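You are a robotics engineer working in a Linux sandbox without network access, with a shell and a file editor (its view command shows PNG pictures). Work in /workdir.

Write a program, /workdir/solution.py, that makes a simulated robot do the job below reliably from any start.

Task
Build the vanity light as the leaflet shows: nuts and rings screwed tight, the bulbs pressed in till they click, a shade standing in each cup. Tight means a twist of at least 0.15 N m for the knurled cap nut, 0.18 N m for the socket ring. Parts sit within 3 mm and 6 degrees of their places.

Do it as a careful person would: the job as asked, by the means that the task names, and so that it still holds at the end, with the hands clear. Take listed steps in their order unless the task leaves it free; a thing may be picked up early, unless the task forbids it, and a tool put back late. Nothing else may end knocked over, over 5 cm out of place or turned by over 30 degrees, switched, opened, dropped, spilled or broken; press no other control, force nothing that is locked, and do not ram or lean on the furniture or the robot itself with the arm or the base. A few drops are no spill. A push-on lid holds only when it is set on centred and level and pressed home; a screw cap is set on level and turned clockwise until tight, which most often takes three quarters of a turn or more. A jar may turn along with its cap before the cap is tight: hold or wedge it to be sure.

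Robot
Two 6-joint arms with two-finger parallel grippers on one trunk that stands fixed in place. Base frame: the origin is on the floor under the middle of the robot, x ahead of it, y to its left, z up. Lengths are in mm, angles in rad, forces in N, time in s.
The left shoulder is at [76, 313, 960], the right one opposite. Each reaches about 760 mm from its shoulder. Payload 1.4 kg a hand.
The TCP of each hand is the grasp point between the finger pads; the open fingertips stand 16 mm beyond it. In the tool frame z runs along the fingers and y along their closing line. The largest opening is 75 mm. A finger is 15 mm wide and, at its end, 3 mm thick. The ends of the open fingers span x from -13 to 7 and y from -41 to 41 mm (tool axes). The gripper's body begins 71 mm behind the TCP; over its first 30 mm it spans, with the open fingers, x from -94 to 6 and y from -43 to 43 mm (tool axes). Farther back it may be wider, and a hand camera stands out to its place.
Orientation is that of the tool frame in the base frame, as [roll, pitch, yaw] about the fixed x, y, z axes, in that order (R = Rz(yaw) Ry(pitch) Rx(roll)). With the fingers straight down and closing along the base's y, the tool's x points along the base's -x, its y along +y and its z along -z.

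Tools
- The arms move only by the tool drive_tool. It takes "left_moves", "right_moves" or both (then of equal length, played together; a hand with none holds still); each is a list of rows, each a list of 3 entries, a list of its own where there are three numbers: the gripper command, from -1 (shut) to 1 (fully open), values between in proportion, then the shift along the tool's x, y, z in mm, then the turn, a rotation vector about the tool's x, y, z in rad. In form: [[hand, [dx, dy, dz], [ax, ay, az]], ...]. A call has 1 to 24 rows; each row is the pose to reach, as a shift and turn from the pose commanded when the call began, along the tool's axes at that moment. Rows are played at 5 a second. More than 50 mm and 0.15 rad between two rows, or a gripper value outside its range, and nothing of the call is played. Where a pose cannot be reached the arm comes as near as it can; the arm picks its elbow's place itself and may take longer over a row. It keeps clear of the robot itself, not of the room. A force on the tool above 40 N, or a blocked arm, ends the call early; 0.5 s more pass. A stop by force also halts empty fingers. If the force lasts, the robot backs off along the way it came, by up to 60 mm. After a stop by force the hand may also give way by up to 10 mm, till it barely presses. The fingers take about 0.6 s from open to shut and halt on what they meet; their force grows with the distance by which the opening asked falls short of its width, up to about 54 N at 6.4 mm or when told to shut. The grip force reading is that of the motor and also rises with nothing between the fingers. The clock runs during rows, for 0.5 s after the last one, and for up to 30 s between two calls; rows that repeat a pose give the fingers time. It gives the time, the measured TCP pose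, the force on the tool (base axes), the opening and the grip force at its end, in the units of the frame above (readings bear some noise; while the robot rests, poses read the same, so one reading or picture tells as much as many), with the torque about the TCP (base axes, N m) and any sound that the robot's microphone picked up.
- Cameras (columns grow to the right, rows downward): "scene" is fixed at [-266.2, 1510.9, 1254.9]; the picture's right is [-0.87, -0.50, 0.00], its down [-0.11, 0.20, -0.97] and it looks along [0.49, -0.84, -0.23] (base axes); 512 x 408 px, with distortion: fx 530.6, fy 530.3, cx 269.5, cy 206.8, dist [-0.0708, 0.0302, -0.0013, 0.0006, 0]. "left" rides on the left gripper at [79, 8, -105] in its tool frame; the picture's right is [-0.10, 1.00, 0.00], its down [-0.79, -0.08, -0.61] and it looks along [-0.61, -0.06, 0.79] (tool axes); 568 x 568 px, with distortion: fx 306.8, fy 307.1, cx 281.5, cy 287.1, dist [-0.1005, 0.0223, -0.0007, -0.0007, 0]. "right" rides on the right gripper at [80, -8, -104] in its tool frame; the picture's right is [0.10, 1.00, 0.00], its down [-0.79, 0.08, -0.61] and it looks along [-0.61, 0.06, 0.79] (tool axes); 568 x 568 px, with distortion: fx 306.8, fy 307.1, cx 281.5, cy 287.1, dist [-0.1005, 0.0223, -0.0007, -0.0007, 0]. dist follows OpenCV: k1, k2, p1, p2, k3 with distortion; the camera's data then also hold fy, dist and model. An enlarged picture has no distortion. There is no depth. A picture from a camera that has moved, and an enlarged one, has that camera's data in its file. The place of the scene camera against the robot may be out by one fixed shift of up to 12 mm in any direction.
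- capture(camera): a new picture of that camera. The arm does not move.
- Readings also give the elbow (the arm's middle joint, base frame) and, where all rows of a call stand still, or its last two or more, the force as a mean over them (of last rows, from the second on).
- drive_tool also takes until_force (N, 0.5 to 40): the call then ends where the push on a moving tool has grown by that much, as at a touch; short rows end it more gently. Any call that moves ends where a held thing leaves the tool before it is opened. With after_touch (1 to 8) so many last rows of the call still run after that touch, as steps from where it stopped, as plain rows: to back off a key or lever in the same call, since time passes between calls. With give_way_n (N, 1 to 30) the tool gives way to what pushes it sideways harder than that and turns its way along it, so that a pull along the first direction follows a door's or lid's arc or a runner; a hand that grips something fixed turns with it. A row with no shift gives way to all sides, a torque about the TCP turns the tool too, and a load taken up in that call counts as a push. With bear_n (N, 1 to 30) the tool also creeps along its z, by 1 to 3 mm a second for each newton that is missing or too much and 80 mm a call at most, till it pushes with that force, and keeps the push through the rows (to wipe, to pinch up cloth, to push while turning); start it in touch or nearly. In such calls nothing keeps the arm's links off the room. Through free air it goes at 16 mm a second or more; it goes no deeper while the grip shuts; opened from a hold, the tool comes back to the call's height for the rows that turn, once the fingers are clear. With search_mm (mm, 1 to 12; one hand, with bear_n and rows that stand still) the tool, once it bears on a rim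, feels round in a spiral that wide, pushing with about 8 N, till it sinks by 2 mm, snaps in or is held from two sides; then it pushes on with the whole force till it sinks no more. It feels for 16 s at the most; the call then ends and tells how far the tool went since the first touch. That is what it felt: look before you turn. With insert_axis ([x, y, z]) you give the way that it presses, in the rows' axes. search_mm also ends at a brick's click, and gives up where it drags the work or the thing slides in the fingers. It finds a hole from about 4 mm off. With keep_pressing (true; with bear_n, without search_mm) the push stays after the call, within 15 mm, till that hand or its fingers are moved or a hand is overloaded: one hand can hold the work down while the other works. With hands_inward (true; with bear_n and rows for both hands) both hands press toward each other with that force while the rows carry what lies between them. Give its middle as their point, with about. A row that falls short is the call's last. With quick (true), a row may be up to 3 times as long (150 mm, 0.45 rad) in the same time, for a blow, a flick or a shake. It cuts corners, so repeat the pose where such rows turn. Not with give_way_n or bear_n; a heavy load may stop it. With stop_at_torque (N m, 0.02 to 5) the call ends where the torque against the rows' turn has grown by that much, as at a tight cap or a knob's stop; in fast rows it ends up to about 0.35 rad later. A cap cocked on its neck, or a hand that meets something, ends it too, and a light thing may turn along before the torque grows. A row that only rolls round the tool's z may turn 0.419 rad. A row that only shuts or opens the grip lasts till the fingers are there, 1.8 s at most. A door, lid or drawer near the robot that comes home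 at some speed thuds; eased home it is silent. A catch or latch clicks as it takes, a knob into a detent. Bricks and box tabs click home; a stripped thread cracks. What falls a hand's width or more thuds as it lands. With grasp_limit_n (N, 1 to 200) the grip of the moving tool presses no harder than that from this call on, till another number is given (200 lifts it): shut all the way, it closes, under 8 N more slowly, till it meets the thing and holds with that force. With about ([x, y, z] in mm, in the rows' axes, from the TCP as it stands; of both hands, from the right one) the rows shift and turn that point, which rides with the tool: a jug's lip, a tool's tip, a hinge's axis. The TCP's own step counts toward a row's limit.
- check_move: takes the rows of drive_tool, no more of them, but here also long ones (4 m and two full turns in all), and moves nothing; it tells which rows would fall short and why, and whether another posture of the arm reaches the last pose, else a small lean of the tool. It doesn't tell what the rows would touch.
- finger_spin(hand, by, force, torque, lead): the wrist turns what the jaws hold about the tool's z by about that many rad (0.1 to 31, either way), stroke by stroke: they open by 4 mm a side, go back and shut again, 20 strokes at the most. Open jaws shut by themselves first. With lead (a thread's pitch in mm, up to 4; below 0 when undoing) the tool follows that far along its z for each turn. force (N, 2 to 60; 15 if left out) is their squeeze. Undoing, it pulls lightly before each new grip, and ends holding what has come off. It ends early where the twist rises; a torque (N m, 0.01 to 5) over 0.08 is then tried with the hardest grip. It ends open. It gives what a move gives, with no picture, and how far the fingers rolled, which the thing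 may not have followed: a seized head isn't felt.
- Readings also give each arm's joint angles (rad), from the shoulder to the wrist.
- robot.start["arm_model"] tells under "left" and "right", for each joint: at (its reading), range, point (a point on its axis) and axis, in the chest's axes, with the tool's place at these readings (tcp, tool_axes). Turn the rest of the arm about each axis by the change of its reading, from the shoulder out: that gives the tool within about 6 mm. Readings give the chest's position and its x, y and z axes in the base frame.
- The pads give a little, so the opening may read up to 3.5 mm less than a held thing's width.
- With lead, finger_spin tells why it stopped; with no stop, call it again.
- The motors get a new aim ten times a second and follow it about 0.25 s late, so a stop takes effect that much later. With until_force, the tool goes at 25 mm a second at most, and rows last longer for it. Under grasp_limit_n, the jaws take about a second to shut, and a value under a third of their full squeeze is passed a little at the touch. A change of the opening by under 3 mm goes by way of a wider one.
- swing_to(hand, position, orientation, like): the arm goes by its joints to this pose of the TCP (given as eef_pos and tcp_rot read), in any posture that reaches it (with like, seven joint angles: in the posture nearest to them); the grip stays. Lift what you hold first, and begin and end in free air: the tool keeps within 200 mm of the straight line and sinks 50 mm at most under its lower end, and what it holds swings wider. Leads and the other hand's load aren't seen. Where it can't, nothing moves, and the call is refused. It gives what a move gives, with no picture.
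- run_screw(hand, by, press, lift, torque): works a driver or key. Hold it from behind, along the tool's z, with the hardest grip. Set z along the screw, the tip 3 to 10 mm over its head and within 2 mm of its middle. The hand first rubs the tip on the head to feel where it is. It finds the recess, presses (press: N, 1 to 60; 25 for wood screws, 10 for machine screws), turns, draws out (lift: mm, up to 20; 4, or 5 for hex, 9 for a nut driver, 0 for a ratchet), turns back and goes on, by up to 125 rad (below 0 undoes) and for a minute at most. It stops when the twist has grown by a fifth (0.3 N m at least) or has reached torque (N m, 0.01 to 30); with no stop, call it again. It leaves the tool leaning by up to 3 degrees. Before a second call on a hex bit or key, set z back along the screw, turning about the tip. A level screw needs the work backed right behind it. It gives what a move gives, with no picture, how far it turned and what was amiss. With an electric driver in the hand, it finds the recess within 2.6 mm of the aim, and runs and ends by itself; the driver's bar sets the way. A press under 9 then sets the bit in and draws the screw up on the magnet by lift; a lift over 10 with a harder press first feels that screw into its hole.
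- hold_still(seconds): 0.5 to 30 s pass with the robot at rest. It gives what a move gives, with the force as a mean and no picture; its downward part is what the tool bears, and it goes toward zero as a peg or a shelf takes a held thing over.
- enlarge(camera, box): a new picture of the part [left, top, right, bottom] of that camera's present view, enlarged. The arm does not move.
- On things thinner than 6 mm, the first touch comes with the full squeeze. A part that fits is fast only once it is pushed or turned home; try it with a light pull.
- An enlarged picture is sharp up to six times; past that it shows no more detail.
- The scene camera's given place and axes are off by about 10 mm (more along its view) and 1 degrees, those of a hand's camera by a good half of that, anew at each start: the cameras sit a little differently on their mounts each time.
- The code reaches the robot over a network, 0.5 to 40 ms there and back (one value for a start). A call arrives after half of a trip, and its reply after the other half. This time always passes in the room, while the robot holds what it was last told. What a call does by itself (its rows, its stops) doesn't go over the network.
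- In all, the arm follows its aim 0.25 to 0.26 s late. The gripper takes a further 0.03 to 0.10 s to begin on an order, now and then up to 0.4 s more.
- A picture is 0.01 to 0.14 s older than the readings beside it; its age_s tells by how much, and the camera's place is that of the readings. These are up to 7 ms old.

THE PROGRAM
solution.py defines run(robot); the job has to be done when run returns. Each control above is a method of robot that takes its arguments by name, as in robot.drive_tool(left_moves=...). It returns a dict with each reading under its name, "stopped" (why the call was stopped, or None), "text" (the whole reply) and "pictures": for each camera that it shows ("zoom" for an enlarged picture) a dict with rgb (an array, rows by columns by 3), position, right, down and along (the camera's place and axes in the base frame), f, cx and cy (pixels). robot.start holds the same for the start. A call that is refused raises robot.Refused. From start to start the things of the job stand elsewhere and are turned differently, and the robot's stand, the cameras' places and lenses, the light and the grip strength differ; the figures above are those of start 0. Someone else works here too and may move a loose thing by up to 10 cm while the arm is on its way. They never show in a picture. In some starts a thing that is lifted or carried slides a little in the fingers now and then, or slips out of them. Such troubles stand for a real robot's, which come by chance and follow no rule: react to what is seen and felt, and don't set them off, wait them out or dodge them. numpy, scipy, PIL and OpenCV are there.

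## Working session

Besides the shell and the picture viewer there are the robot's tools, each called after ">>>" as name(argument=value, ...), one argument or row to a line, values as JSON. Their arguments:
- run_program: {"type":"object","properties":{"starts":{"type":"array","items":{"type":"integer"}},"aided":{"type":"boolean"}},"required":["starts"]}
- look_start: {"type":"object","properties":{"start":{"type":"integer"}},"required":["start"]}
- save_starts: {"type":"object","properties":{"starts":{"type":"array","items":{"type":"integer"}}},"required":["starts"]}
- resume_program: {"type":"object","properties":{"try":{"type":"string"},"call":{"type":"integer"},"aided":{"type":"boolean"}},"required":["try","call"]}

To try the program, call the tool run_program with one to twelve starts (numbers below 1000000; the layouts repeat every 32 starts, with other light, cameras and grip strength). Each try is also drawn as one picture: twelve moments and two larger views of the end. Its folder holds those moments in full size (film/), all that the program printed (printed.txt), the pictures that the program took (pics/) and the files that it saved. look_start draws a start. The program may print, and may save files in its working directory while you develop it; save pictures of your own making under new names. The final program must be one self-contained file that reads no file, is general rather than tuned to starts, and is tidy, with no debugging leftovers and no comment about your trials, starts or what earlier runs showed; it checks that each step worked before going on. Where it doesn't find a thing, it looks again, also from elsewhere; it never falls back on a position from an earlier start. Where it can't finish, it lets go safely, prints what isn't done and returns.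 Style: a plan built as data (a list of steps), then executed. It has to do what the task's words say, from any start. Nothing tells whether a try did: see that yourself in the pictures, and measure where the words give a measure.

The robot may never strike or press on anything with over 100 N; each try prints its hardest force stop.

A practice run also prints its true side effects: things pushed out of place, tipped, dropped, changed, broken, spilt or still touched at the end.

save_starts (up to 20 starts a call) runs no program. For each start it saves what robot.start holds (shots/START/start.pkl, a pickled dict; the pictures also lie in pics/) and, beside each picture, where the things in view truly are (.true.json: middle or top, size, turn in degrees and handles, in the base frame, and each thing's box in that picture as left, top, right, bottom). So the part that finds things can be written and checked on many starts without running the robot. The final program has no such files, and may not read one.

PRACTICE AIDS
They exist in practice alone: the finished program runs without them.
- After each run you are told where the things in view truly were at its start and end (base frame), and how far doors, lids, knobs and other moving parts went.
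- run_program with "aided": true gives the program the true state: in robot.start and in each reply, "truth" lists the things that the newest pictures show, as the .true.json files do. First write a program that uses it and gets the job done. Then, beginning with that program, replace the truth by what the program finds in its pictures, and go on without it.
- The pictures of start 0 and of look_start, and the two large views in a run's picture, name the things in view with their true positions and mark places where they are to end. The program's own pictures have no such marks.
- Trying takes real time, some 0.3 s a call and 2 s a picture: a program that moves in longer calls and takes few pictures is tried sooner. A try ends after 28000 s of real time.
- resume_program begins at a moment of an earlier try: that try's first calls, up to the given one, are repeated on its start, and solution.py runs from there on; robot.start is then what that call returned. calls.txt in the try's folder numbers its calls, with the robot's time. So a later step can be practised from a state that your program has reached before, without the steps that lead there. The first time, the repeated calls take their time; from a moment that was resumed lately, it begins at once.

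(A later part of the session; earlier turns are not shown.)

>>> run_program(
  starts=[109,111,206,129,139,130,132,133,136,160],
  aided=true,
)

```text
start 109: the program ran to its end; ended at 1954 s after 900 calls; force stops 0; side effects: none; picture: runs/046_start109/film.png
truly, at the start (base frame, mm): cover bar middle [371.0, -99.0, 744.0], turned -90.0 degrees; stem sleeve middle [467.0, 222.0, 750.0], turned -80.0 degrees; shade cup middle [372.0, 211.0, 748.0], turned -59.0 degrees; opal shade middle [432.0, -365.0, 782.0], turned -99.0 degrees; stem sleeve middle [404.0, 115.0, 750.0], turned 120.0 degrees; shade cup middle [530.0, 182.0, 748.0], turned -90.0 degrees; opal shade middle [511.0, -301.0, 782.0], turned -134.0 degrees; stem sleeve middle [498.0, 56.0, 750.0], turned -83.0 degrees; shade cup middle [619.0, 222.0, 748.0], turned 147.0 degrees; opal shade middle [735.0, -337.0, 782.0], turned 154.0 degrees; knurled cap nut middle [522.0, 105.0, 749.0], turned -36.0 degrees; knurled cap nut middle [442.0, 12.0, 749.0], turned 12.0 degrees; socket ring middle [436.0, -112.0, 753.0], turned 84.0 degrees; capsule bulb middle [738.0, 177.0, 766.0], turned 118.0 degrees; socket ring middle [457.0, -183.0, 753.0], turned -119.0 degrees; capsule bulb middle [590.0, -316.0, 766.0], turned -21.0 degrees
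truly, at the end (base frame, mm): cover bar middle [590.0, -81.0, 774.0], turned -90.0 degrees; stem sleeve middle [590.0, 30.0, 789.0], turned -140.0 degrees; shade cup middle [590.0, -190.0, 807.0], turned -105.0 degrees; opal shade middle [589.0, -190.0, 845.0], turned -136.0 degrees; stem sleeve middle [590.0, -190.0, 789.0], turned 80.0 degrees; shade cup middle [591.0, 29.0, 807.0], turned -156.0 degrees; opal shade middle [590.0, -80.0, 845.0], turned -114.0 degrees; stem sleeve middle [590.0, -80.0, 789.0], turned -103.0 degrees; shade cup middle [590.0, -80.0, 807.0], turned 138.0 degrees; opal shade middle [591.0, 30.0, 845.0], turned -177.0 degrees; knurled cap nut middle [590.0, -25.0, 788.0], turned -68.0 degrees; knurled cap nut middle [590.0, -135.0, 788.0], turned -36.0 degrees; socket ring middle [590.0, 30.0, 816.0], turned 85.0 degrees; capsule bulb middle [590.0, 30.0, 848.0], turned 94.0 degrees; socket ring middle [590.0, -190.0, 816.0], turned -159.0 degrees; capsule bulb middle [590.0, -190.0, 848.0], turned -85.0 degrees
put on the cup at -110 mm: the cup is not where it should be
END True 1954.2 cpu 118

start 111: the program ran to its end; ended at 1970 s after 880 calls; force stops 0; side effects: none; picture: runs/046_start111/film.png
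truly, at the start (base frame, mm): cover bar middle [323.0, 12.0, 744.0], turned -88.0 degrees; stem sleeve middle [421.0, 192.0, 750.0], turned 56.0 degrees; shade cup middle [322.0, 254.0, 748.0], turned 137.0 degrees; opal shade middle [485.0, -241.0, 782.0], turned 134.0 degrees; stem sleeve middle [395.0, 119.0, 750.0], turned 47.0 degrees; shade cup middle [424.0, 292.0, 748.0], turned -137.0 degrees; opal shade middle [599.0, -268.0, 782.0], turned -93.0 degrees; stem sleeve middle [498.0, 224.0, 750.0], turned 78.0 degrees; shade cup middle [621.0, 295.0, 748.0], turned -74.0 degrees; opal shade middle [569.0, -194.0, 782.0], turned -95.0 degrees; knurled cap nut middle [686.0, 300.0, 749.0], turned 71.0 degrees; knurled cap nut middle [539.0, -318.0, 749.0], turned 133.0 degrees; socket ring middle [417.0, -140.0, 753.0], turned 107.0 degrees; capsule bulb middle [490.0, -46.0, 754.0], turned 93.0 degrees; socket ring middle [304.0, -237.0, 753.0], turned 37.0 degrees; capsule bulb middle [457.0, 143.0, 766.0], turned 133.0 degrees
truly, at the end (base frame, mm): cover bar middle [540.0, 21.0, 774.0], turned -90.0 degrees; stem sleeve middle [540.0, 130.0, 789.0], turned 45.0 degrees; shade cup middle [540.0, -89.0, 807.0], turned 96.0 degrees; opal shade middle [539.0, 130.0, 845.0], turned 162.0 degrees; stem sleeve middle [540.0, -90.0, 789.0], turned -12.0 degrees; shade cup middle [539.0, 131.0, 807.0], turned 163.0 degrees; opal shade middle [539.0, 20.0, 845.0], turned -74.0 degrees; stem sleeve middle [540.0, 20.0, 789.0], turned 67.0 degrees; shade cup middle [540.0, 20.0, 807.0], turned -105.0 degrees; opal shade middle [540.0, -89.0, 845.0], turned -84.0 degrees; knurled cap nut middle [540.0, 75.0, 788.0], turned 39.0 degrees; knurled cap nut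 middle [540.0, -35.0, 788.0], turned 88.0 degrees; socket ring middle [540.0, -90.0, 816.0], turned -146.0 degrees; capsule bulb middle [540.0, -90.0, 848.0], turned 88.0 degrees
put on the sleeve at +110 mm: the sleeve is not where it should be
END True 1969.9 cpu 237

start 206: the program ran to its end; ended at 2493 s after 1169 calls; force stops 0; side effects: none; picture: runs/046_start206/film.png
truly, at the start (base frame, mm): cover bar middle [424.0, -3.0, 744.0], turned -90.0 degrees; stem sleeve middle [566.0, 180.0, 750.0], turned 12.0 degrees; shade cup middle [414.0, 260.0, 748.0], turned 41.0 degrees; opal shade middle [544.0, -197.0, 782.0], turned -22.0 degrees; stem sleeve middle [492.0, -124.0, 750.0], turned -36.0 degrees; shade cup middle [633.0, 252.0, 748.0], turned 169.0 degrees; opal shade middle [770.0, -302.0, 782.0], turned 87.0 degrees; stem sleeve middle [496.0, 73.0, 750.0], turned -99.0 degrees; shade cup middle [741.0, 241.0, 748.0], turned 120.0 degrees; opal shade middle [635.0, -258.0, 782.0], turned -13.0 degrees; knurled cap nut middle [490.0, 293.0, 749.0], turned -106.0 degrees; knurled cap nut middle [480.0, -260.0, 749.0], turned -109.0 degrees; socket ring middle [571.0, -333.0, 753.0], turned 11.0 degrees; capsule bulb middle [497.0, -49.0, 766.0], turned 142.0 degrees; socket ring middle [537.0, -279.0, 753.0], turned -13.0 degrees; capsule bulb middle [444.0, -329.0, 766.0], turned 115.0 degrees
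truly, at the end (base frame, mm): cover bar middle [641.0, -31.0, 774.0], turned -90.0 degrees; stem sleeve middle [640.0, -140.0, 789.0], turned 1.0 degrees; shade cup middle [639.0, -140.0, 807.0], turned -10.0 degrees; opal shade middle [641.0, 79.0, 845.0], turned 8.0 degrees; stem sleeve middle [640.0, -30.0, 789.0], turned -8.0 degrees; shade cup middle [640.0, 79.0, 807.0], turned -180.0 degrees; opal shade middle [640.0, -29.0, 845.0], turned 96.0 degrees; stem sleeve middle [640.0, 80.0, 789.0], turned -78.0 degrees; shade cup middle [640.0, -29.0, 807.0], turned 141.0 degrees; opal shade middle [640.0, -140.0, 845.0], turned 5.0 degrees; knurled cap nut middle [640.0, 25.0, 788.0], turned -162.0 degrees; knurled cap nut middle [640.0, -85.0, 788.0], turned -68.0 degrees; capsule bulb middle [640.0, -140.0, 848.0], turned 93.0 degrees; socket ring middle [640.0, -140.0, 816.0], turned -15.0 degrees
put on the sleeve at -110 mm: the sleeve is not where it should be
END True 2493.3 cpu 160

start 129: the program ran to its end; ended at 1989 s after 916 calls; force stops 0; side effects: none; picture: runs/046_start129/film.png
truly, at the start (base frame, mm): cover bar middle [272.0, 16.0, 744.0], turned -90.0 degrees; stem sleeve middle [303.0, 248.0, 750.0], turned -79.0 degrees; shade cup middle [349.0, 80.0, 748.0], turned 5.0 degrees; opal shade middle [266.0, -196.0, 782.0], turned -173.0 degrees; stem sleeve middle [354.0, 321.0, 750.0], turned 68.0 degrees; shade cup middle [432.0, 359.0, 748.0], turned 128.0 degrees; opal shade middle [471.0, -213.0, 782.0], turned -65.0 degrees; stem sleeve middle [512.0, 359.0, 750.0], turned 170.0 degrees; shade cup middle [621.0, 361.0, 748.0], turned 26.0 degrees; knurled cap nut middle [362.0, 203.0, 749.0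], turned 1.0 degrees; knurled cap nut middle [346.0, -48.0, 749.0], turned -6.0 degrees; socket ring middle [433.0, 41.0, 753.0], turned -122.0 degrees; capsule bulb middle [237.0, 226.0, 766.0], turned 110.0 degrees; socket ring middle [411.0, -35.0, 753.0], turned 119.0 degrees; capsule bulb middle [247.0, 287.0, 766.0], turned -65.0 degrees; socket ring middle [366.0, -215.0, 753.0], turned -77.0 degrees
truly, at the end (base frame, mm): cover bar middle [490.0, 70.0, 774.0], turned -90.0 degrees; stem sleeve middle [490.0, -40.0, 789.0], turned -130.0 degrees; shade cup middle [490.0, -41.0, 807.0], turned 21.0 degrees; opal shade middle [490.0, 179.0, 845.0], turned -124.0 degrees; stem sleeve middle [490.0, 180.0, 789.0], turned 48.0 degrees; shade cup middle [489.0, 180.0, 807.0], turned 98.0 degrees; opal shade middle [490.0, -41.0, 845.0], turned -45.0 degrees; stem sleeve middle [489.0, 70.0, 789.0], turned 103.0 degrees; shade cup middle [489.0, 70.0, 807.0], turned -14.0 degrees; opal shade middle [489.0, 70.0, 845.0], turned -75.0 degrees; knurled cap nut middle [490.0, 15.0, 788.0], turned -56.0 degrees; knurled cap nut middle [490.0, 125.0, 788.0], turned 67.0 degrees; capsule bulb middle [490.0, -40.0, 848.0], turned 88.0 degrees; socket ring middle [490.0, -40.0, 816.0], turned -64.0 degrees; capsule bulb middle [490.0, 180.0, 848.0], turned -84.0 degrees
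put on the nut at -55 mm: the nut is not where it should be
put on the sleeve at +0 mm: the left hand lost its hold
put on the cup at +110 mm: the right hand lost its hold
END True 1989.3 cpu 167

start 139: the program ran to its end; ended at 1942 s after 881 calls; force stops 0; side effects: none; picture: runs/046_start139/film.png
truly, at the start (base frame, mm): cover bar middle [271.0, -105.0, 744.0], turned -90.0 degrees; stem sleeve middle [270.0, 152.0, 750.0], turned 11.0 degrees; shade cup middle [336.0, 152.0, 748.0], turned -93.0 degrees; opal shade middle [350.0, -259.0, 782.0], turned -70.0 degrees; stem sleeve middle [659.0, 160.0, 750.0], turned 24.0 degrees; shade cup middle [422.0, 136.0, 748.0], turned 117.0 degrees; opal shade middle [358.0, -364.0, 782.0], turned -127.0 degrees; stem sleeve middle [395.0, 54.0, 750.0], turned -72.0 degrees; shade cup middle [529.0, 180.0, 748.0], turned 32.0 degrees; opal shade middle [488.0, -373.0, 782.0], turned 53.0 degrees; knurled cap nut middle [433.0, -112.0, 749.0], turned 118.0 degrees; knurled cap nut middle [374.0, -428.0, 749.0], turned -93.0 degrees; socket ring middle [273.0, -399.0, 753.0], turned 45.0 degrees; capsule bulb middle [428.0, -198.0, 766.0], turned 103.0 degrees; socket ring middle [253.0, -324.0, 753.0], turned 85.0 degrees; capsule bulb middle [342.0, -116.0, 766.0], turned -30.0 degrees
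truly, at the end (base frame, mm): cover bar middle [490.0, -131.0, 774.0], turned -90.0 degrees; stem sleeve middle [489.0, -240.0, 789.0], turned -36.0 degrees; shade cup middle [489.0, -240.0, 807.0], turned -177.0 degrees; opal shade middle [490.0, -20.0, 845.0], turned -40.0 degrees; stem sleeve middle [490.0, -20.0, 789.0], turned 4.0 degrees; shade cup middle [489.0, -130.0, 807.0], turned 87.0 degrees; opal shade middle [490.0, -240.0, 845.0], turned -37.0 degrees; stem sleeve middle [490.0, -130.0, 789.0], turned -101.0 degrees; shade cup middle [489.0, -20.0, 807.0], turned 13.0 degrees; opal shade middle [488.0, -130.0, 845.0], turned 103.0 degrees; knurled cap nut middle [490.0, -75.0, 788.0], turned 113.0 degrees; knurled cap nut middle [490.0, -185.0, 788.0], turned -37.0 degrees; socket ring middle [490.0, -240.0, 816.0], turned 152.0 degrees; capsule bulb middle [490.0, -240.0, 848.0], turned 88.0 degrees
put on the cup at +110 mm: the cup is not where it should be
put on the cup at +110 mm: the right hand lost its hold
END True 1941.8 cpu 175

start 130: the program ran to its end; ended at 1874 s after 817 calls; force stops 0; side effects: none; picture: runs/046_start130/film.png
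truly, at the start (base frame, mm): cover bar middle [311.0, -72.0, 744.0], turned -90.0 degrees; stem sleeve middle [464.0, 122.0, 750.0], turned -61.0 degrees; shade cup middle [336.0, 181.0, 748.0], turned -73.0 degrees; opal shade middle [354.0, -361.0, 782.0], turned 110.0 degrees; stem sleeve middle [423.0, 180.0, 750.0], turned 51.0 degrees; shade cup middle [490.0, 229.0, 748.0], turned 176.0 degrees; opal shade middle [405.0, -282.0, 782.0], turned 171.0 degrees; stem sleeve middle [397.0, -34.0, 750.0], turned -32.0 degrees; shade cup middle [557.0, 145.0, 748.0], turned -96.0 degrees; opal shade middle [692.0, -353.0, 782.0], turned 151.0 degrees; knurled cap nut middle [379.0, 59.0, 749.0], turned 126.0 degrees; knurled cap nut middle [510.0, -293.0, 749.0], turned 124.0 degrees; socket ring middle [455.0, -187.0, 753.0], turned 102.0 degrees; capsule bulb middle [344.0, -298.0, 766.0], turned -115.0 degrees; socket ring middle [390.0, -199.0, 753.0], turned -172.0 degrees; capsule bulb middle [297.0, -300.0, 766.0], turned -137.0 degrees
truly, at the end (base frame, mm): cover bar middle [540.0, -81.0, 774.0], turned -90.0 degrees; stem sleeve middle [540.0, -81.0, 789.0], turned -81.0 degrees; shade cup middle [539.0, -190.0, 807.0], turned -124.0 degrees; opal shade middle [539.0, -190.0, 845.0], turned -151.0 degrees; stem sleeve middle [539.0, 30.0, 789.0], turned 29.0 degrees; shade cup middle [541.0, -81.0, 807.0], turned 175.0 degrees; opal shade middle [541.0, -80.0, 845.0], turned -110.0 degrees; stem sleeve middle [540.0, -190.0, 789.0], turned -52.0 degrees; shade cup middle [539.0, 30.0, 807.0], turned -87.0 degrees; opal shade middle [539.0, 30.0, 845.0], turned -169.0 degrees; knurled cap nut middle [540.0, -135.0, 788.0], turned 79.0 degrees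; knurled cap nut middle [540.0, -25.0, 788.0], turned 148.0 degrees; socket ring middle [540.0, -190.0, 816.0], turned 79.0 degrees; capsule bulb middle [540.0, -80.0, 848.0], turned -89.0 degrees; socket ring middle [540.0, 30.0, 816.0], turned -164.0 degrees; capsule bulb middle [540.0, 30.0, 848.0], turned -90.0 degrees
END True 1874.0 cpu 133

start 132: the program ran to its end; ended at 1709 s after 790 calls; force stops 0; side effects: none; picture: runs/046_start132/film.png
truly, at the start (base frame, mm): cover bar middle [328.0, -80.0, 744.0], turned -90.0 degrees; stem sleeve middle [399.0, 144.0, 750.0], turned -128.0 degrees; shade cup middle [321.0, 211.0, 748.0], turned -86.0 degrees; opal shade middle [421.0, -349.0, 782.0], turned 131.0 degrees; stem sleeve middle [412.0, 45.0, 750.0], turned 160.0 degrees; shade cup middle [455.0, 210.0, 748.0], turned -91.0 degrees; opal shade middle [501.0, -326.0, 782.0], turned -1.0 degrees; stem sleeve middle [342.0, 139.0, 750.0], turned -11.0 degrees; shade cup middle [561.0, 164.0, 748.0], turned -91.0 degrees; opal shade middle [697.0, -382.0, 782.0], turned 169.0 degrees; knurled cap nut middle [628.0, 177.0, 749.0], turned 168.0 degrees; knurled cap nut middle [347.0, -315.0, 749.0], turned 80.0 degrees; socket ring middle [437.0, -199.0, 753.0], turned -118.0 degrees; capsule bulb middle [561.0, -294.0, 766.0], turned 16.0 degrees; socket ring middle [340.0, -379.0, 753.0], turned -149.0 degrees; capsule bulb middle [410.0, -253.0, 766.0], turned 179.0 degrees
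truly, at the end (base frame, mm): cover bar middle [541.0, -80.0, 774.0], turned -90.0 degrees; stem sleeve middle [540.0, -80.0, 789.0], turned -148.0 degrees; shade cup middle [539.0, -190.0, 807.0], turned -125.0 degrees; opal shade middle [539.0, -191.0, 845.0], turned 102.0 degrees; stem sleeve middle [540.0, 30.0, 789.0], turned 160.0 degrees; shade cup middle [540.0, 31.0, 807.0], turned -132.0 degrees; opal shade middle [540.0, -80.0, 845.0], turned 19.0 degrees; stem sleeve middle [539.0, -191.0, 789.0], turned -54.0 degrees; shade cup middle [540.0, -79.0, 807.0], turned -121.0 degrees; opal shade middle [541.0, 31.0, 845.0], turned -150.0 degrees; knurled cap nut middle [540.0, -25.0, 788.0], turned 142.0 degrees; knurled cap nut middle [540.0, -135.0, 788.0], turned -5.0 degrees; socket ring middle [540.0, 30.0, 816.0], turned -112.0 degrees; capsule bulb middle [540.0, -190.0, 848.0], turned 86.0 degrees; socket ring middle [540.0, -190.0, 816.0], turned 150.0 degrees; capsule bulb middle [540.0, -80.0, 848.0], turned -93.0 degrees
END True 1709.3 cpu 109

start 133: the program ran to its end; ended at 1789 s after 777 calls; force stops 0; side effects: none; picture: runs/046_start133/film.png
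truly, at the start (base frame, mm): cover bar middle [328.0, -30.0, 744.0], turned -90.0 degrees; stem sleeve middle [340.0, 243.0, 750.0], turned 60.0 degrees; shade cup middle [407.0, 77.0, 748.0], turned 93.0 degrees; opal shade middle [372.0, -275.0, 782.0], turned 19.0 degrees; stem sleeve middle [398.0, 3.0, 750.0], turned 137.0 degrees; shade cup middle [466.0, 178.0, 748.0], turned -87.0 degrees; opal shade middle [504.0, -279.0, 782.0], turned 21.0 degrees; stem sleeve middle [527.0, 251.0, 750.0], turned -5.0 degrees; shade cup middle [741.0, 267.0, 748.0], turned -19.0 degrees; opal shade middle [585.0, -287.0, 782.0], turned 158.0 degrees; knurled cap nut middle [404.0, 179.0, 749.0], turned -76.0 degrees; socket ring middle [461.0, -186.0, 753.0], turned -155.0 degrees; capsule bulb middle [495.0, -133.0, 766.0], turned 144.0 degrees; socket ring middle [413.0, -124.0, 753.0], turned 53.0 degrees; capsule bulb middle [492.0, -43.0, 766.0], turned 60.0 degrees; socket ring middle [289.0, -321.0, 753.0], turned -91.0 degrees
truly, at the end (base frame, mm): cover bar middle [540.0, -31.0, 774.0], turned -90.0 degrees; stem sleeve middle [540.0, -30.0, 789.0], turned 30.0 degrees; shade cup middle [539.0, -141.0, 807.0], turned 43.0 degrees; opal shade middle [540.0, 80.0, 845.0], turned 55.0 degrees; stem sleeve middle [539.0, -140.0, 789.0], turned 117.0 degrees; shade cup middle [539.0, 80.0, 807.0], turned -107.0 degrees; opal shade middle [539.0, -141.0, 845.0], turned 31.0 degrees; stem sleeve middle [540.0, 80.0, 789.0], turned -25.0 degrees; shade cup middle [539.0, -30.0, 807.0], turned -9.0 degrees; opal shade middle [538.0, -30.0, 845.0], turned -171.0 degrees; knurled cap nut middle [540.0, 25.0, 788.0], turned -144.0 degrees; knurled cap nut middle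 [540.0, -85.0, 788.0], turned -48.0 degrees; socket ring middle [540.0, -140.0, 816.0], turned -168.0 degrees; capsule bulb middle [540.0, -140.0, 848.0], turned 97.0 degrees
END True 1789.0 cpu 130

start 136: the program ran to its end; ended at 2084 s after 892 calls; force stops 0; side effects: none; picture: runs/046_start136/film.png
truly, at the start (base frame, mm): cover bar middle [319.0, -30.0, 744.0], turned -86.0 degrees; stem sleeve middle [511.0, 263.0, 750.0], turned 60.0 degrees; shade cup middle [330.0, 230.0, 748.0], turned 49.0 degrees; opal shade middle [455.0, -335.0, 782.0], turned -35.0 degrees; stem sleeve middle [405.0, 131.0, 750.0], turned -62.0 degrees; shade cup middle [425.0, 254.0, 748.0], turned -152.0 degrees; opal shade middle [308.0, -327.0, 782.0], turned 154.0 degrees; stem sleeve middle [409.0, 69.0, 750.0], turned -72.0 degrees; shade cup middle [636.0, 227.0, 748.0], turned -55.0 degrees; opal shade middle [587.0, -340.0, 782.0], turned -130.0 degrees; knurled cap nut middle [462.0, 185.0, 749.0], turned -70.0 degrees; knurled cap nut middle [386.0, -256.0, 749.0], turned -162.0 degrees; socket ring middle [381.0, -318.0, 753.0], turned -40.0 degrees; capsule bulb middle [475.0, 72.0, 748.0], turned 157.0 degrees; socket ring middle [304.0, -256.0, 753.0], turned 33.0 degrees; capsule bulb middle [449.0, -141.0, 766.0], turned -162.0 degrees
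truly, at the end (base frame, mm): cover bar middle [540.0, -29.0, 774.0], turned -90.0 degrees; stem sleeve middle [540.0, 80.0, 789.0], turned 40.0 degrees; shade cup middle [540.0, -140.0, 807.0], turned 0.0 degrees; opal shade middle [539.0, -141.0, 845.0], turned -65.0 degrees; stem sleeve middle [540.0, -31.0, 789.0], turned -83.0 degrees; shade cup middle [539.0, 80.0, 807.0], turned -113.0 degrees; opal shade middle [540.0, 80.0, 845.0], turned -167.0 degrees; stem sleeve middle [540.0, -140.0, 789.0], turned -103.0 degrees; shade cup middle [540.0, -30.0, 807.0], turned -86.0 degrees; opal shade middle [541.0, -30.0, 845.0], turned -71.0 degrees; knurled cap nut middle [540.0, 25.0, 788.0], turned -56.0 degrees; knurled cap nut middle [540.0, -85.0, 788.0], turned 110.0 degrees; socket ring middle [540.0, -140.0, 816.0], turned -55.0 degrees; capsule bulb middle [540.0, -140.0, 848.0], turned -92.0 degrees
put on the bulb at +110 mm: the right arm was stopped: out of reach
END True 2084.2 cpu 273

start 160: the program ran to its end; ended at 2122 s after 992 calls; force stops 0; side effects: none; picture: runs/046_start160/film.png
truly, at the start (base frame, mm): cover bar middle [380.0, 45.0, 744.0], turned -90.0 degrees; stem sleeve middle [364.0, 270.0, 750.0], turned -100.0 degrees; shade cup middle [435.0, 274.0, 748.0], turned -89.0 degrees; opal shade middle [520.0, -196.0, 782.0], turned -145.0 degrees; stem sleeve middle [461.0, 131.0, 750.0], turned -12.0 degrees; shade cup middle [561.0, 300.0, 748.0], turned 107.0 degrees; opal shade middle [383.0, -212.0, 782.0], turned 157.0 degrees; stem sleeve middle [522.0, 231.0, 750.0], turned 3.0 degrees; shade cup middle [727.0, 310.0, 748.0], turned -179.0 degrees; opal shade middle [490.0, -286.0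, 782.0], turned 73.0 degrees; knurled cap nut middle [447.0, 49.0, 749.0], turned -113.0 degrees; knurled cap nut middle [394.0, -282.0, 749.0], turned -144.0 degrees; socket ring middle [608.0, -263.0, 753.0], turned 114.0 degrees; capsule bulb middle [548.0, -29.0, 766.0], turned -46.0 degrees; socket ring middle [487.0, -93.0, 753.0], turned -99.0 degrees; capsule bulb middle [474.0, -24.0, 766.0], turned 168.0 degrees
truly, at the end (base frame, mm): cover bar middle [591.0, 19.0, 774.0], turned -90.0 degrees; stem sleeve middle [591.0, 20.0, 789.0], turned -121.0 degrees; shade cup middle [589.0, 131.0, 807.0], turned -160.0 degrees; opal shade middle [590.0, 20.0, 845.0], turned -127.0 degrees; stem sleeve middle [590.0, -91.0, 789.0], turned -43.0 degrees; shade cup middle [591.0, -91.0, 807.0], turned 93.0 degrees; opal shade middle [589.0, 131.0, 845.0], turned -161.0 degrees; stem sleeve middle [590.0, 130.0, 789.0], turned -39.0 degrees; shade cup middle [589.0, 20.0, 807.0], turned -169.0 degrees; opal shade middle [589.0, -90.0, 845.0], turned 124.0 degrees; knurled cap nut middle [590.0, 75.0, 788.0], turned -108.0 degrees; knurled cap nut middle [590.0, -35.0, 788.0], turned 147.0 degrees; socket ring middle [590.0, -90.0, 816.0], turned 80.0 degrees; capsule bulb middle [590.0, -90.0, 848.0], turned 96.0 degrees
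put on the sleeve at -110 mm: the left hand lost its hold
END True 2121.6 cpu 130
```

```bash
cd /workdir/dev; ./sm 46; ls ../runs/046_start206
```

```text
== 046_start109
 432 1003.6 PRINT put on the cup at -110 mm: the cup is not where it should be
 900 1954.2 PRINT END True 1954.20 cpu 118
 enters 18 drags 18
== 046_start111
 40 63.0 FALLEN? bulb
 49 102.8 FALLEN? ('suspect', 'bulb', '0.57', array([479., -50., 754.]), array([0.89, 0.03, 0.46]))
 49 102.8 FOUND 0.68 [477. -50. 754.] [0.89 0.04 0.45] True 3
 49 102.8 FOUND 0.67 [477. -50. 754.] [0.89 0.04 0.45] True 3
 49 102.8 FALLEN? nut
 58 130.8 FALLEN? ('suspect', 'nut', '0.36', array([524., -322., 748.]), array([-0.48, -0.87, -0.12]))
 58 130.8 FOUND 0.55 [527. -322. 750.] [0.01 0.03 1. ] True 3
 58 130.8 FOUND 0.54 [527. -322. 750.] [0.03 0.06 1. ] True 3
 357 902.6 PRINT put on the sleeve at +110 mm: the sleeve is not where it should be
 880 1969.9 PRINT END True 1969.90 cpu 237
 enters 18 drags 19
== 046_start129
 71 146.0 PRINT put on the nut at -55 mm: the nut is not where it should be
 299 768.4 PRINT put on the sleeve at +0 mm: the left hand lost its hold
 480 1075.9 PRINT put on the cup at +110 mm: the right hand lost its hold
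 916 1989.3 PRINT END True 1989.30 cpu 167
 enters 18 drags 18
== 046_start130
 40 61.0 FALLEN? bulb
 49 101.7 FALLEN? ('suspect', 'bulb', '0.42', array([346., -302., 767.]), array([-0.01, 0.04, 1. ]))
 49 101.7 FOUND 0.59 [346. -302. 767.] [0. -0. 1.] True 3
 49 101.7 FOUND 0.59 [346. -302. 767.] [0. -0. 1.] True 3
 817 1874.0 PRINT END True 1874.00 cpu 133
 enters 18 drags 19
== 046_start132
 790 1709.3 PRINT END True 1709.30 cpu 109
 enters 18 drags 20
== 046_start133
 40 66.3 FALLEN? bulb
 49 106.3 FALLEN? ('suspect', 'bulb', '0.44', array([484., -41., 766.]), array([-0., 0., 1.]))
 49 106.3 FOUND 0.62 [483. -41. 767.] [-0. 0. 1.] True 3
 49 106.3 FOUND 0.61 [483. -41. 767.] [0. 0. 1.] True 3
 777 1789.0 PRINT END True 1789.00 cpu 130
 enters 18 drags 20
== 046_start136
 40 65.0 FALLEN? bulb
 50 109.3 FALLEN? ('suspect', 'bulb', '0.52', array([465., 71., 747.]), array([0.39, 0.92, -0.01]))
 50 109.3 FOUND 0.64 [464. 72. 748.] [0.39 0.92 0. ] True 3
 50 109.3 FOUND 0.62 [464. 72. 748.] [0.39 0.92 0.01] True 3
 735 1783.4 TEXT drive_tool None right hand out of reach, approached as far as the arm can: row 13 (row 13: joint 6 at its end (1 is at the shoulder);
 737 1784.8 TROUBLE in follow the right arm was stopped: out of reach
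 737 1784.8 PRINT put on the bulb at +110 mm: the right arm was stopped: out of reach
 892 2084.2 PRINT END True 2084.20 cpu 273
 enters 19 drags 20
== 046_start139
 40 63.8 FALLEN? bulb
 49 104.3 FALLEN? ('suspect', 'bulb', '0.41', array([438., -193., 767.]), array([-0.02, 0.01, 1. ]))
 49 104.3 FOUND 0.60 [437. -192. 767.] [0.01 -0.01 1. ] True 3
 49 104.3 FOUND 0.60 [437. -192. 768.] [0.01 -0.01 1. ] True 3
 395 948.9 PRINT put on the cup at +110 mm: the cup is not where it should be
 458 1061.7 PRINT put on the cup at +110 mm: the right hand lost its hold
 881 1941.8 PRINT END True 1941.80 cpu 175
 enters 18 drags 19
== 046_start160
 410 956.8 PRINT put on the sleeve at -110 mm: the left hand lost its hold
 992 2121.6 PRINT END True 2121.60 cpu 130
 enters 18 drags 23
== 046_start206
 508 1193.5 PRINT put on the sleeve at -110 mm: the sleeve is not where it should be
1169 2493.3 PRINT END True 2493.30 cpu 160
 enters 18 drags 21
calls.txt
cp
film
film.png
log.txt
ov
pics
printed.txt
solution.py
spin
```

View /workdir/runs/046_start206/film.png

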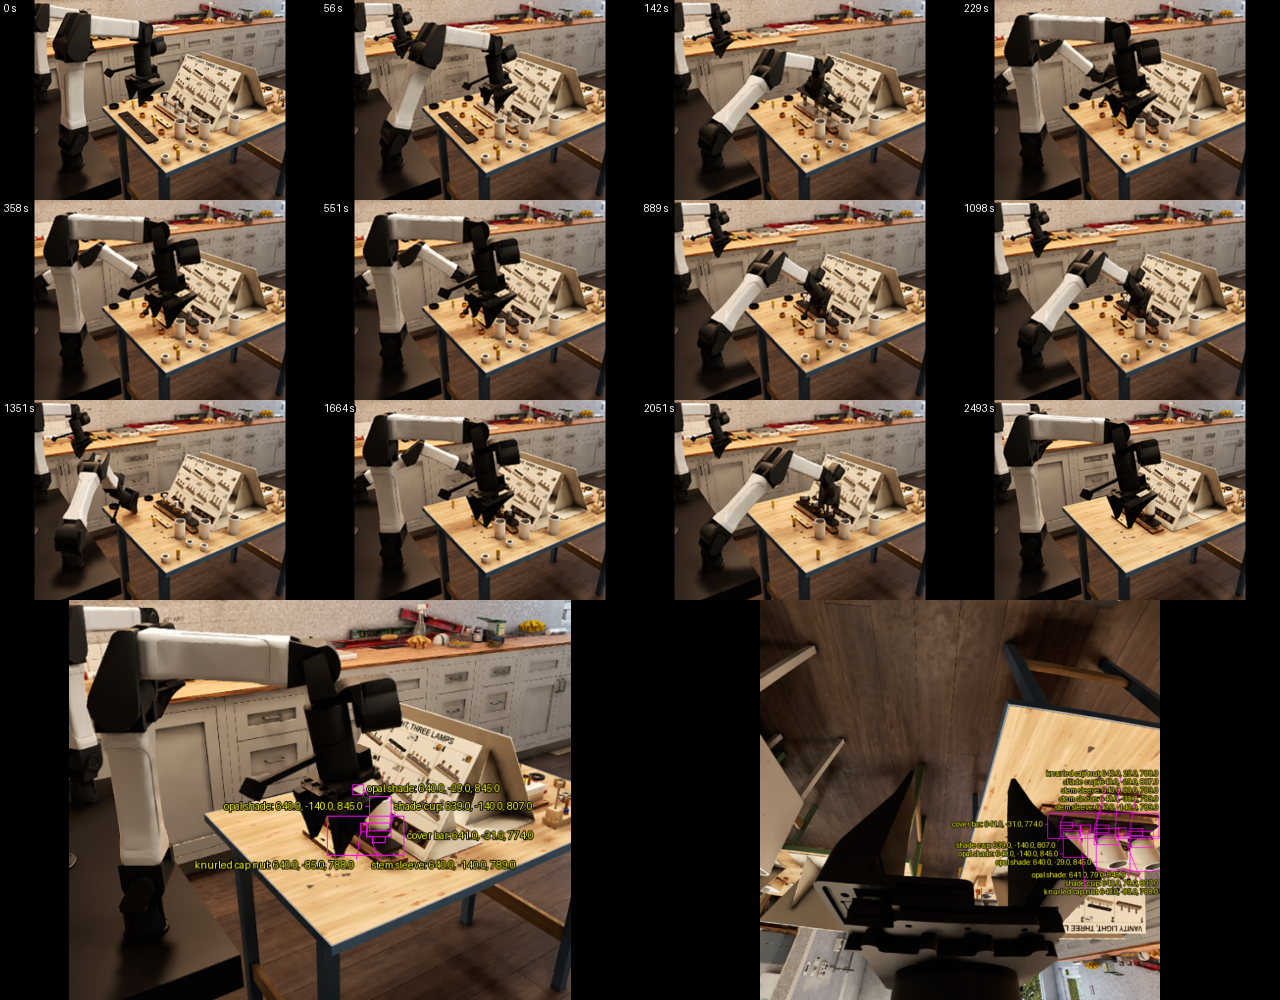

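```bash
cd /workdir/dev; W=220 ./lg 46 136 715 770 | head -70
```

```text
 716 1749.2 mv r 3 at [519 70 883] asked [-1 -58 -9 68 1 0] err [-2 -2 -5 3 4 -0] [1.3 0.4 2.7] lag [-3 -25 -14 12 7 0] F [-0.6 0.3 -2.9] w 31.50
 716 1749.2 check_seat right bulb(525,78,820) -110.0 81.0 81.0
 717 1749.2 see r wide cup0.64 cup0.86 bas0.53
 718 1749.2 see r zoom cup0.77 bas0.40 bul0.75
 718 1749.2 >> seat [-0.29 0.85 0.36] TRUE [0 110] foot 81 tilt 0 yaw 96 BEL [1.2 110.3] 81.3
 718 1749.2 STEP 20 put on the bulb at +110 mm
 718 1749.2 CHECKPOINT step 20 cpu 210
 718 1749.2 >> seat [183.26 -16.65 -80.47] TRUE [0 0] foot 81 tilt 0 yaw -84 BEL [-17.1 -293.2] 0.6
 718 1749.2 fetch bulb 110.0
 718 1749.2 >> choice right 0.70 25.78 [-2.82 3.36 39.45] 
 718 1749.2 pick right bulb(508,-325,740) 
 719 1755.0 mv r 15 at [504 -325 888] asked [-722 -216 -224 1266 -71 -118] err [1 7 -3 5 -3 -3] [-0.7 0.3 -2.6] lag [-6 14 16 -20 -8 -8] F [1.3 0.5 2.4] w 31.50
 719 1755.0 check_around right 
 720 1755.0 see r wide bas0.60 sha0.81 sha0.90 bul0.47
 721 1756.6 mv r 3 at [502 -324 818] asked [-1 95 146 -250 2 3] err [0 6 3 -1 1 3] [-1.7 0.3 -3.4] lag [-5 15 10 -14 10 8] F [1.5 1.1 0.5] w 31.50
 722 1756.6 see r zoom bul0.68
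 722 1756.6 SPIN 39.70 39.70
 723 1758.6 mv r 5 at [505 -325 785] asked [-4 65 49 -132 0 -2] err [2 5 -8 9 -1 -4] [0.3 0.8 -0.4] lag [-6 16 21 -24 1 -7] F [0.0 -0.1 1.8] w 31.50
 724 1758.6 see r zoom 
 725 1760.0 mv r 3 at [503 -324 780] asked [0 12 0 0 0 0] err [3 1 1 0 -1 -0] [-0.4 1.3 -0.4] lag [-3 20 -4 -0 1 0] F [-2.4 -0.7 2.1] w 31.50
 725 1760.0 >> grasp [0.05 -1.68 0.45 0.03 -0.33 0.02] 
 726 1761.5 grip r (0 28) 14.70 25.90
 727 1763.3 mv r 4 at [503 -324 820] asked [-0 -84 -47 131 0 0] err [1 -2 1 -0 -1 -1] [0.2 0.5 0.9] lag [-1 -26 -20 14 1 1] F [-0.8 -0.1 -2.3] w 14.70
 728 1763.3 see r zoom bul0.39
 728 1763.3 SPIN 39.69 39.69
 729 1766.7 mv r 12 at [522 -148 889] asked [342 87 -440 378 229 485] err [-4 -6 6 -8 -6 -11] [1.2 -2.3 1.2] lag [9 26 -26 22 -5 -0] F [-6.2 -2.5 -1.8] w 14.70
 730 1766.7 see r wide cup0.62 cup0.47 cup0.63 bas0.65
 731 1766.7 see r zoom cup0.36 cup0.26 bas0.34 bul0.38
 731 1766.7 SPIN 88.74 -3.90
 731 1766.7 enter right 
 735 1783.4 TEXT drive_tool None right hand out of reach approached as far as the arm can: row 13 (row 13: joint 6 at its end (1 is at the shoulder); short by 3.0 mm and 0.052 rad)
 737 1784.8 TROUBLE in follow the right arm was stopped: out of reach
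 737 1784.8 PRINT put on the bulb at +110 mm: the right arm was stopped: out of reach
 737 1784.8 withdraw right
 738 1786.8 mv r 4 at [518 -147 915] asked [-0 -50 -40 91 -0 0] err [-0 7 -22 14 0 0] [0.7 0 2.3] lag [0 -35 2 1 1 -0] F [5.3 1.1 -0.3] w 14.70
 738 1786.8 set_down right
 739 1821.9 mv r 16 at [338 39 803] asked [660 -287 978 -1164 -541 -2168] err [-4 4 -5 5 5 1] [0.6 -0.6 -0.7] lag [8 -32 17 -22 -16 -12] F [4.2 4.2 -2.8] w 14.70
 740 1821.9 see r wide bas0.54
 741 1821.9 see r zoom bas0.66 bul0.55
 742 1823.7 mv r 3 at [339 40 785] asked [4 38 17 -63 -4 3] err [-2 0 4 -3 -5 2] [1 -1.8 -0.9] lag [7 20 9 -14 -7 9] F [0.4 -0.2 2.0] w 14.70
 744 1828.6 mv r 3 at [337 39 779] asked [0 17 0 0 0 0] err [-0 -2 2 -1 1 0] [-0.1 -0.1 0.3] lag [0 22 -5 -0 -1 -0] F [-2.7 -2.6 1.9] w 14.70
 744 1828.6 let_go right 40.0
 746 1831.5 mv r 4 at [338 40 821] asked [-0 -82 -49 131 0 0] err [-2 0 -5 4 0 2] [1.1 0.1 1 ] lag [2 -27 -14 11 -0 -2] F [0.6 -0.3 -3.1] w 31.50
 747 1833.4 mv r 6 at [339 39 892] asked [-2 -99 -144 242 1 1] err [-3 -4 -2 1 2 4] [1.3 -0.4 2 ] lag [-1 -23 -17 14 9 7] F [-0.5 -0.2 -3.1] w 31.50
 748 1837.8 mv r 18 at [301 -451 1027] asked [-1430 -423 -1 694 160 663] err [1 -11 -15 2 -2 3] [1.5 -0.9 6.6] lag [-6 -16 -4 13 13 8] F [2.5 -1.0 -0.3] w 31.50
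 748 1837.8 withdraw left
 748 1837.8 take_stock bulb
 749 1841.8 mv l 15 at [328 25 1013] asked [-1343 122 -24 -379 231 805] err [-1 4 -14 -5 -3 1] [2.3 -3.9 3.4] lag [-4 17 -5 -10 14 10] F [-1.1 3.0 0.0] w 74.70
 750 1841.8 see l wide bas0.48
 751 1844.8 mv l 9 at [445 90 963] asked [372 356 -309 143 -472 -1090] err [-1 0 1 4 4 2] [-1 0.6 -0.7] lag [6 21 -20 11 -15 -13] F [-5.7 2.3 -3.0] w 74.70
 752 1844.8 see l wide bas0.48
 753 1848.9 mv l 15 at [420 7 931] asked [-267 120 -67 -34 607 1578] err [0 0 -9 -8 -4 -4] [2.7 -2.8 2.5] lag [-5 21 -10 -7 15 15] F [-4.2 2.8 -0.4] w 74.70
 754 1848.9 see l wide bas0.55
 755 1852.1 mv l 10 at [413 22 920] asked [74 -311 605 -641 -376 -899] err [-1 -2 1 -1 -2 0] [-0.6 -0.4 0.4] lag [5 -25 12 -14 -9 -11] F [4.3 -4.0 0.5] w 74.70
 756 1852.1 see l wide bas0.55
 757 1856.0 mv l 14 at [343 -12 938] asked [-163 289 -609 898 280 1371] err [2 3 -9 8 -1 -6] [0.5 0.8 0.8] lag [-7 18 -10 7 12 17] F [-4.4 5.1 -1.5] w 74.70
 758 1856.0 see l wide bas0.56
 759 1858.6 mv l 7 at [382 185 948] asked [489 -198 289 -64 -164 -933] err [2 -3 1 -4 -1 4] [0.8 0.3 0.8] lag [2 -24 12 -11 -10 -15] F [3.6 -1.7 1.1] w 74.70
 760 1858.6 see l wide bas0.58
 761 1860.8 mv l 5 at [504 213 958] asked [102 68 -109 -353 79 -123] err [-4 -0 -4 -2 3 -1] [1 -1.6 1.3] lag [8 21 -15 -13 8 -10] F [-4.0 1.1 -0.8] w 74.70
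 762 1860.8 see l wide bas0.56
 763 1864.7 mv l 14 at [426 277 960] asked [157 -124 137 337 -362 -1423] err [-1 -9 8 -1 -1 0] [-1.9 -0.6 1 ] lag [6 -18 5 16 -10 -11] F [5.1 -1.4 2.0] w 74.70
 764 1864.7 see l wide bas0.35
 765 1867.3 mv l 7 at [486 177 936] asked [-231 301 -356 -74 174 830] err [-1 7 -13 -1 2 -2] [2.8 -1.1 0.6] lag [-3 14 -6 -14 9 13] F [-5.9 2.7 -0.8] w 74.70
 766 1867.3 see l wide bas0.47
 767 1870.7 mv l 12 at [297 449 1023] asked [806 -605 500 173 10 -109] err [-4 -9 -4 11 7 -2] [-2.1 -0.9 3.6] lag [8 -18 17 4 4 -9] F [3.0 2.0 2.0] w 74.70
 768 1874.1 mv r 12 at [323 -102 1019] asked [1200 -66 152 -378 -173 -681] err [0 -9 -0 -0 -1 -6] [-0.5 -0 2.9] lag [4 -18 13 -15 -10 -5] F [4.1 2.3 2.4] w 74.80
 769 1874.1 see r wide bas0.55
 770 1877.1 mv r 9 at [452 -161 971] asked [-381 486 -422 187 448 1125] err [1 3 -6 5 -8 -2] [0.4 -0.7 0.2] lag [-5 18 -13 10 19 13] F [-7.2 -0.9 -2.4] w 74.80
```

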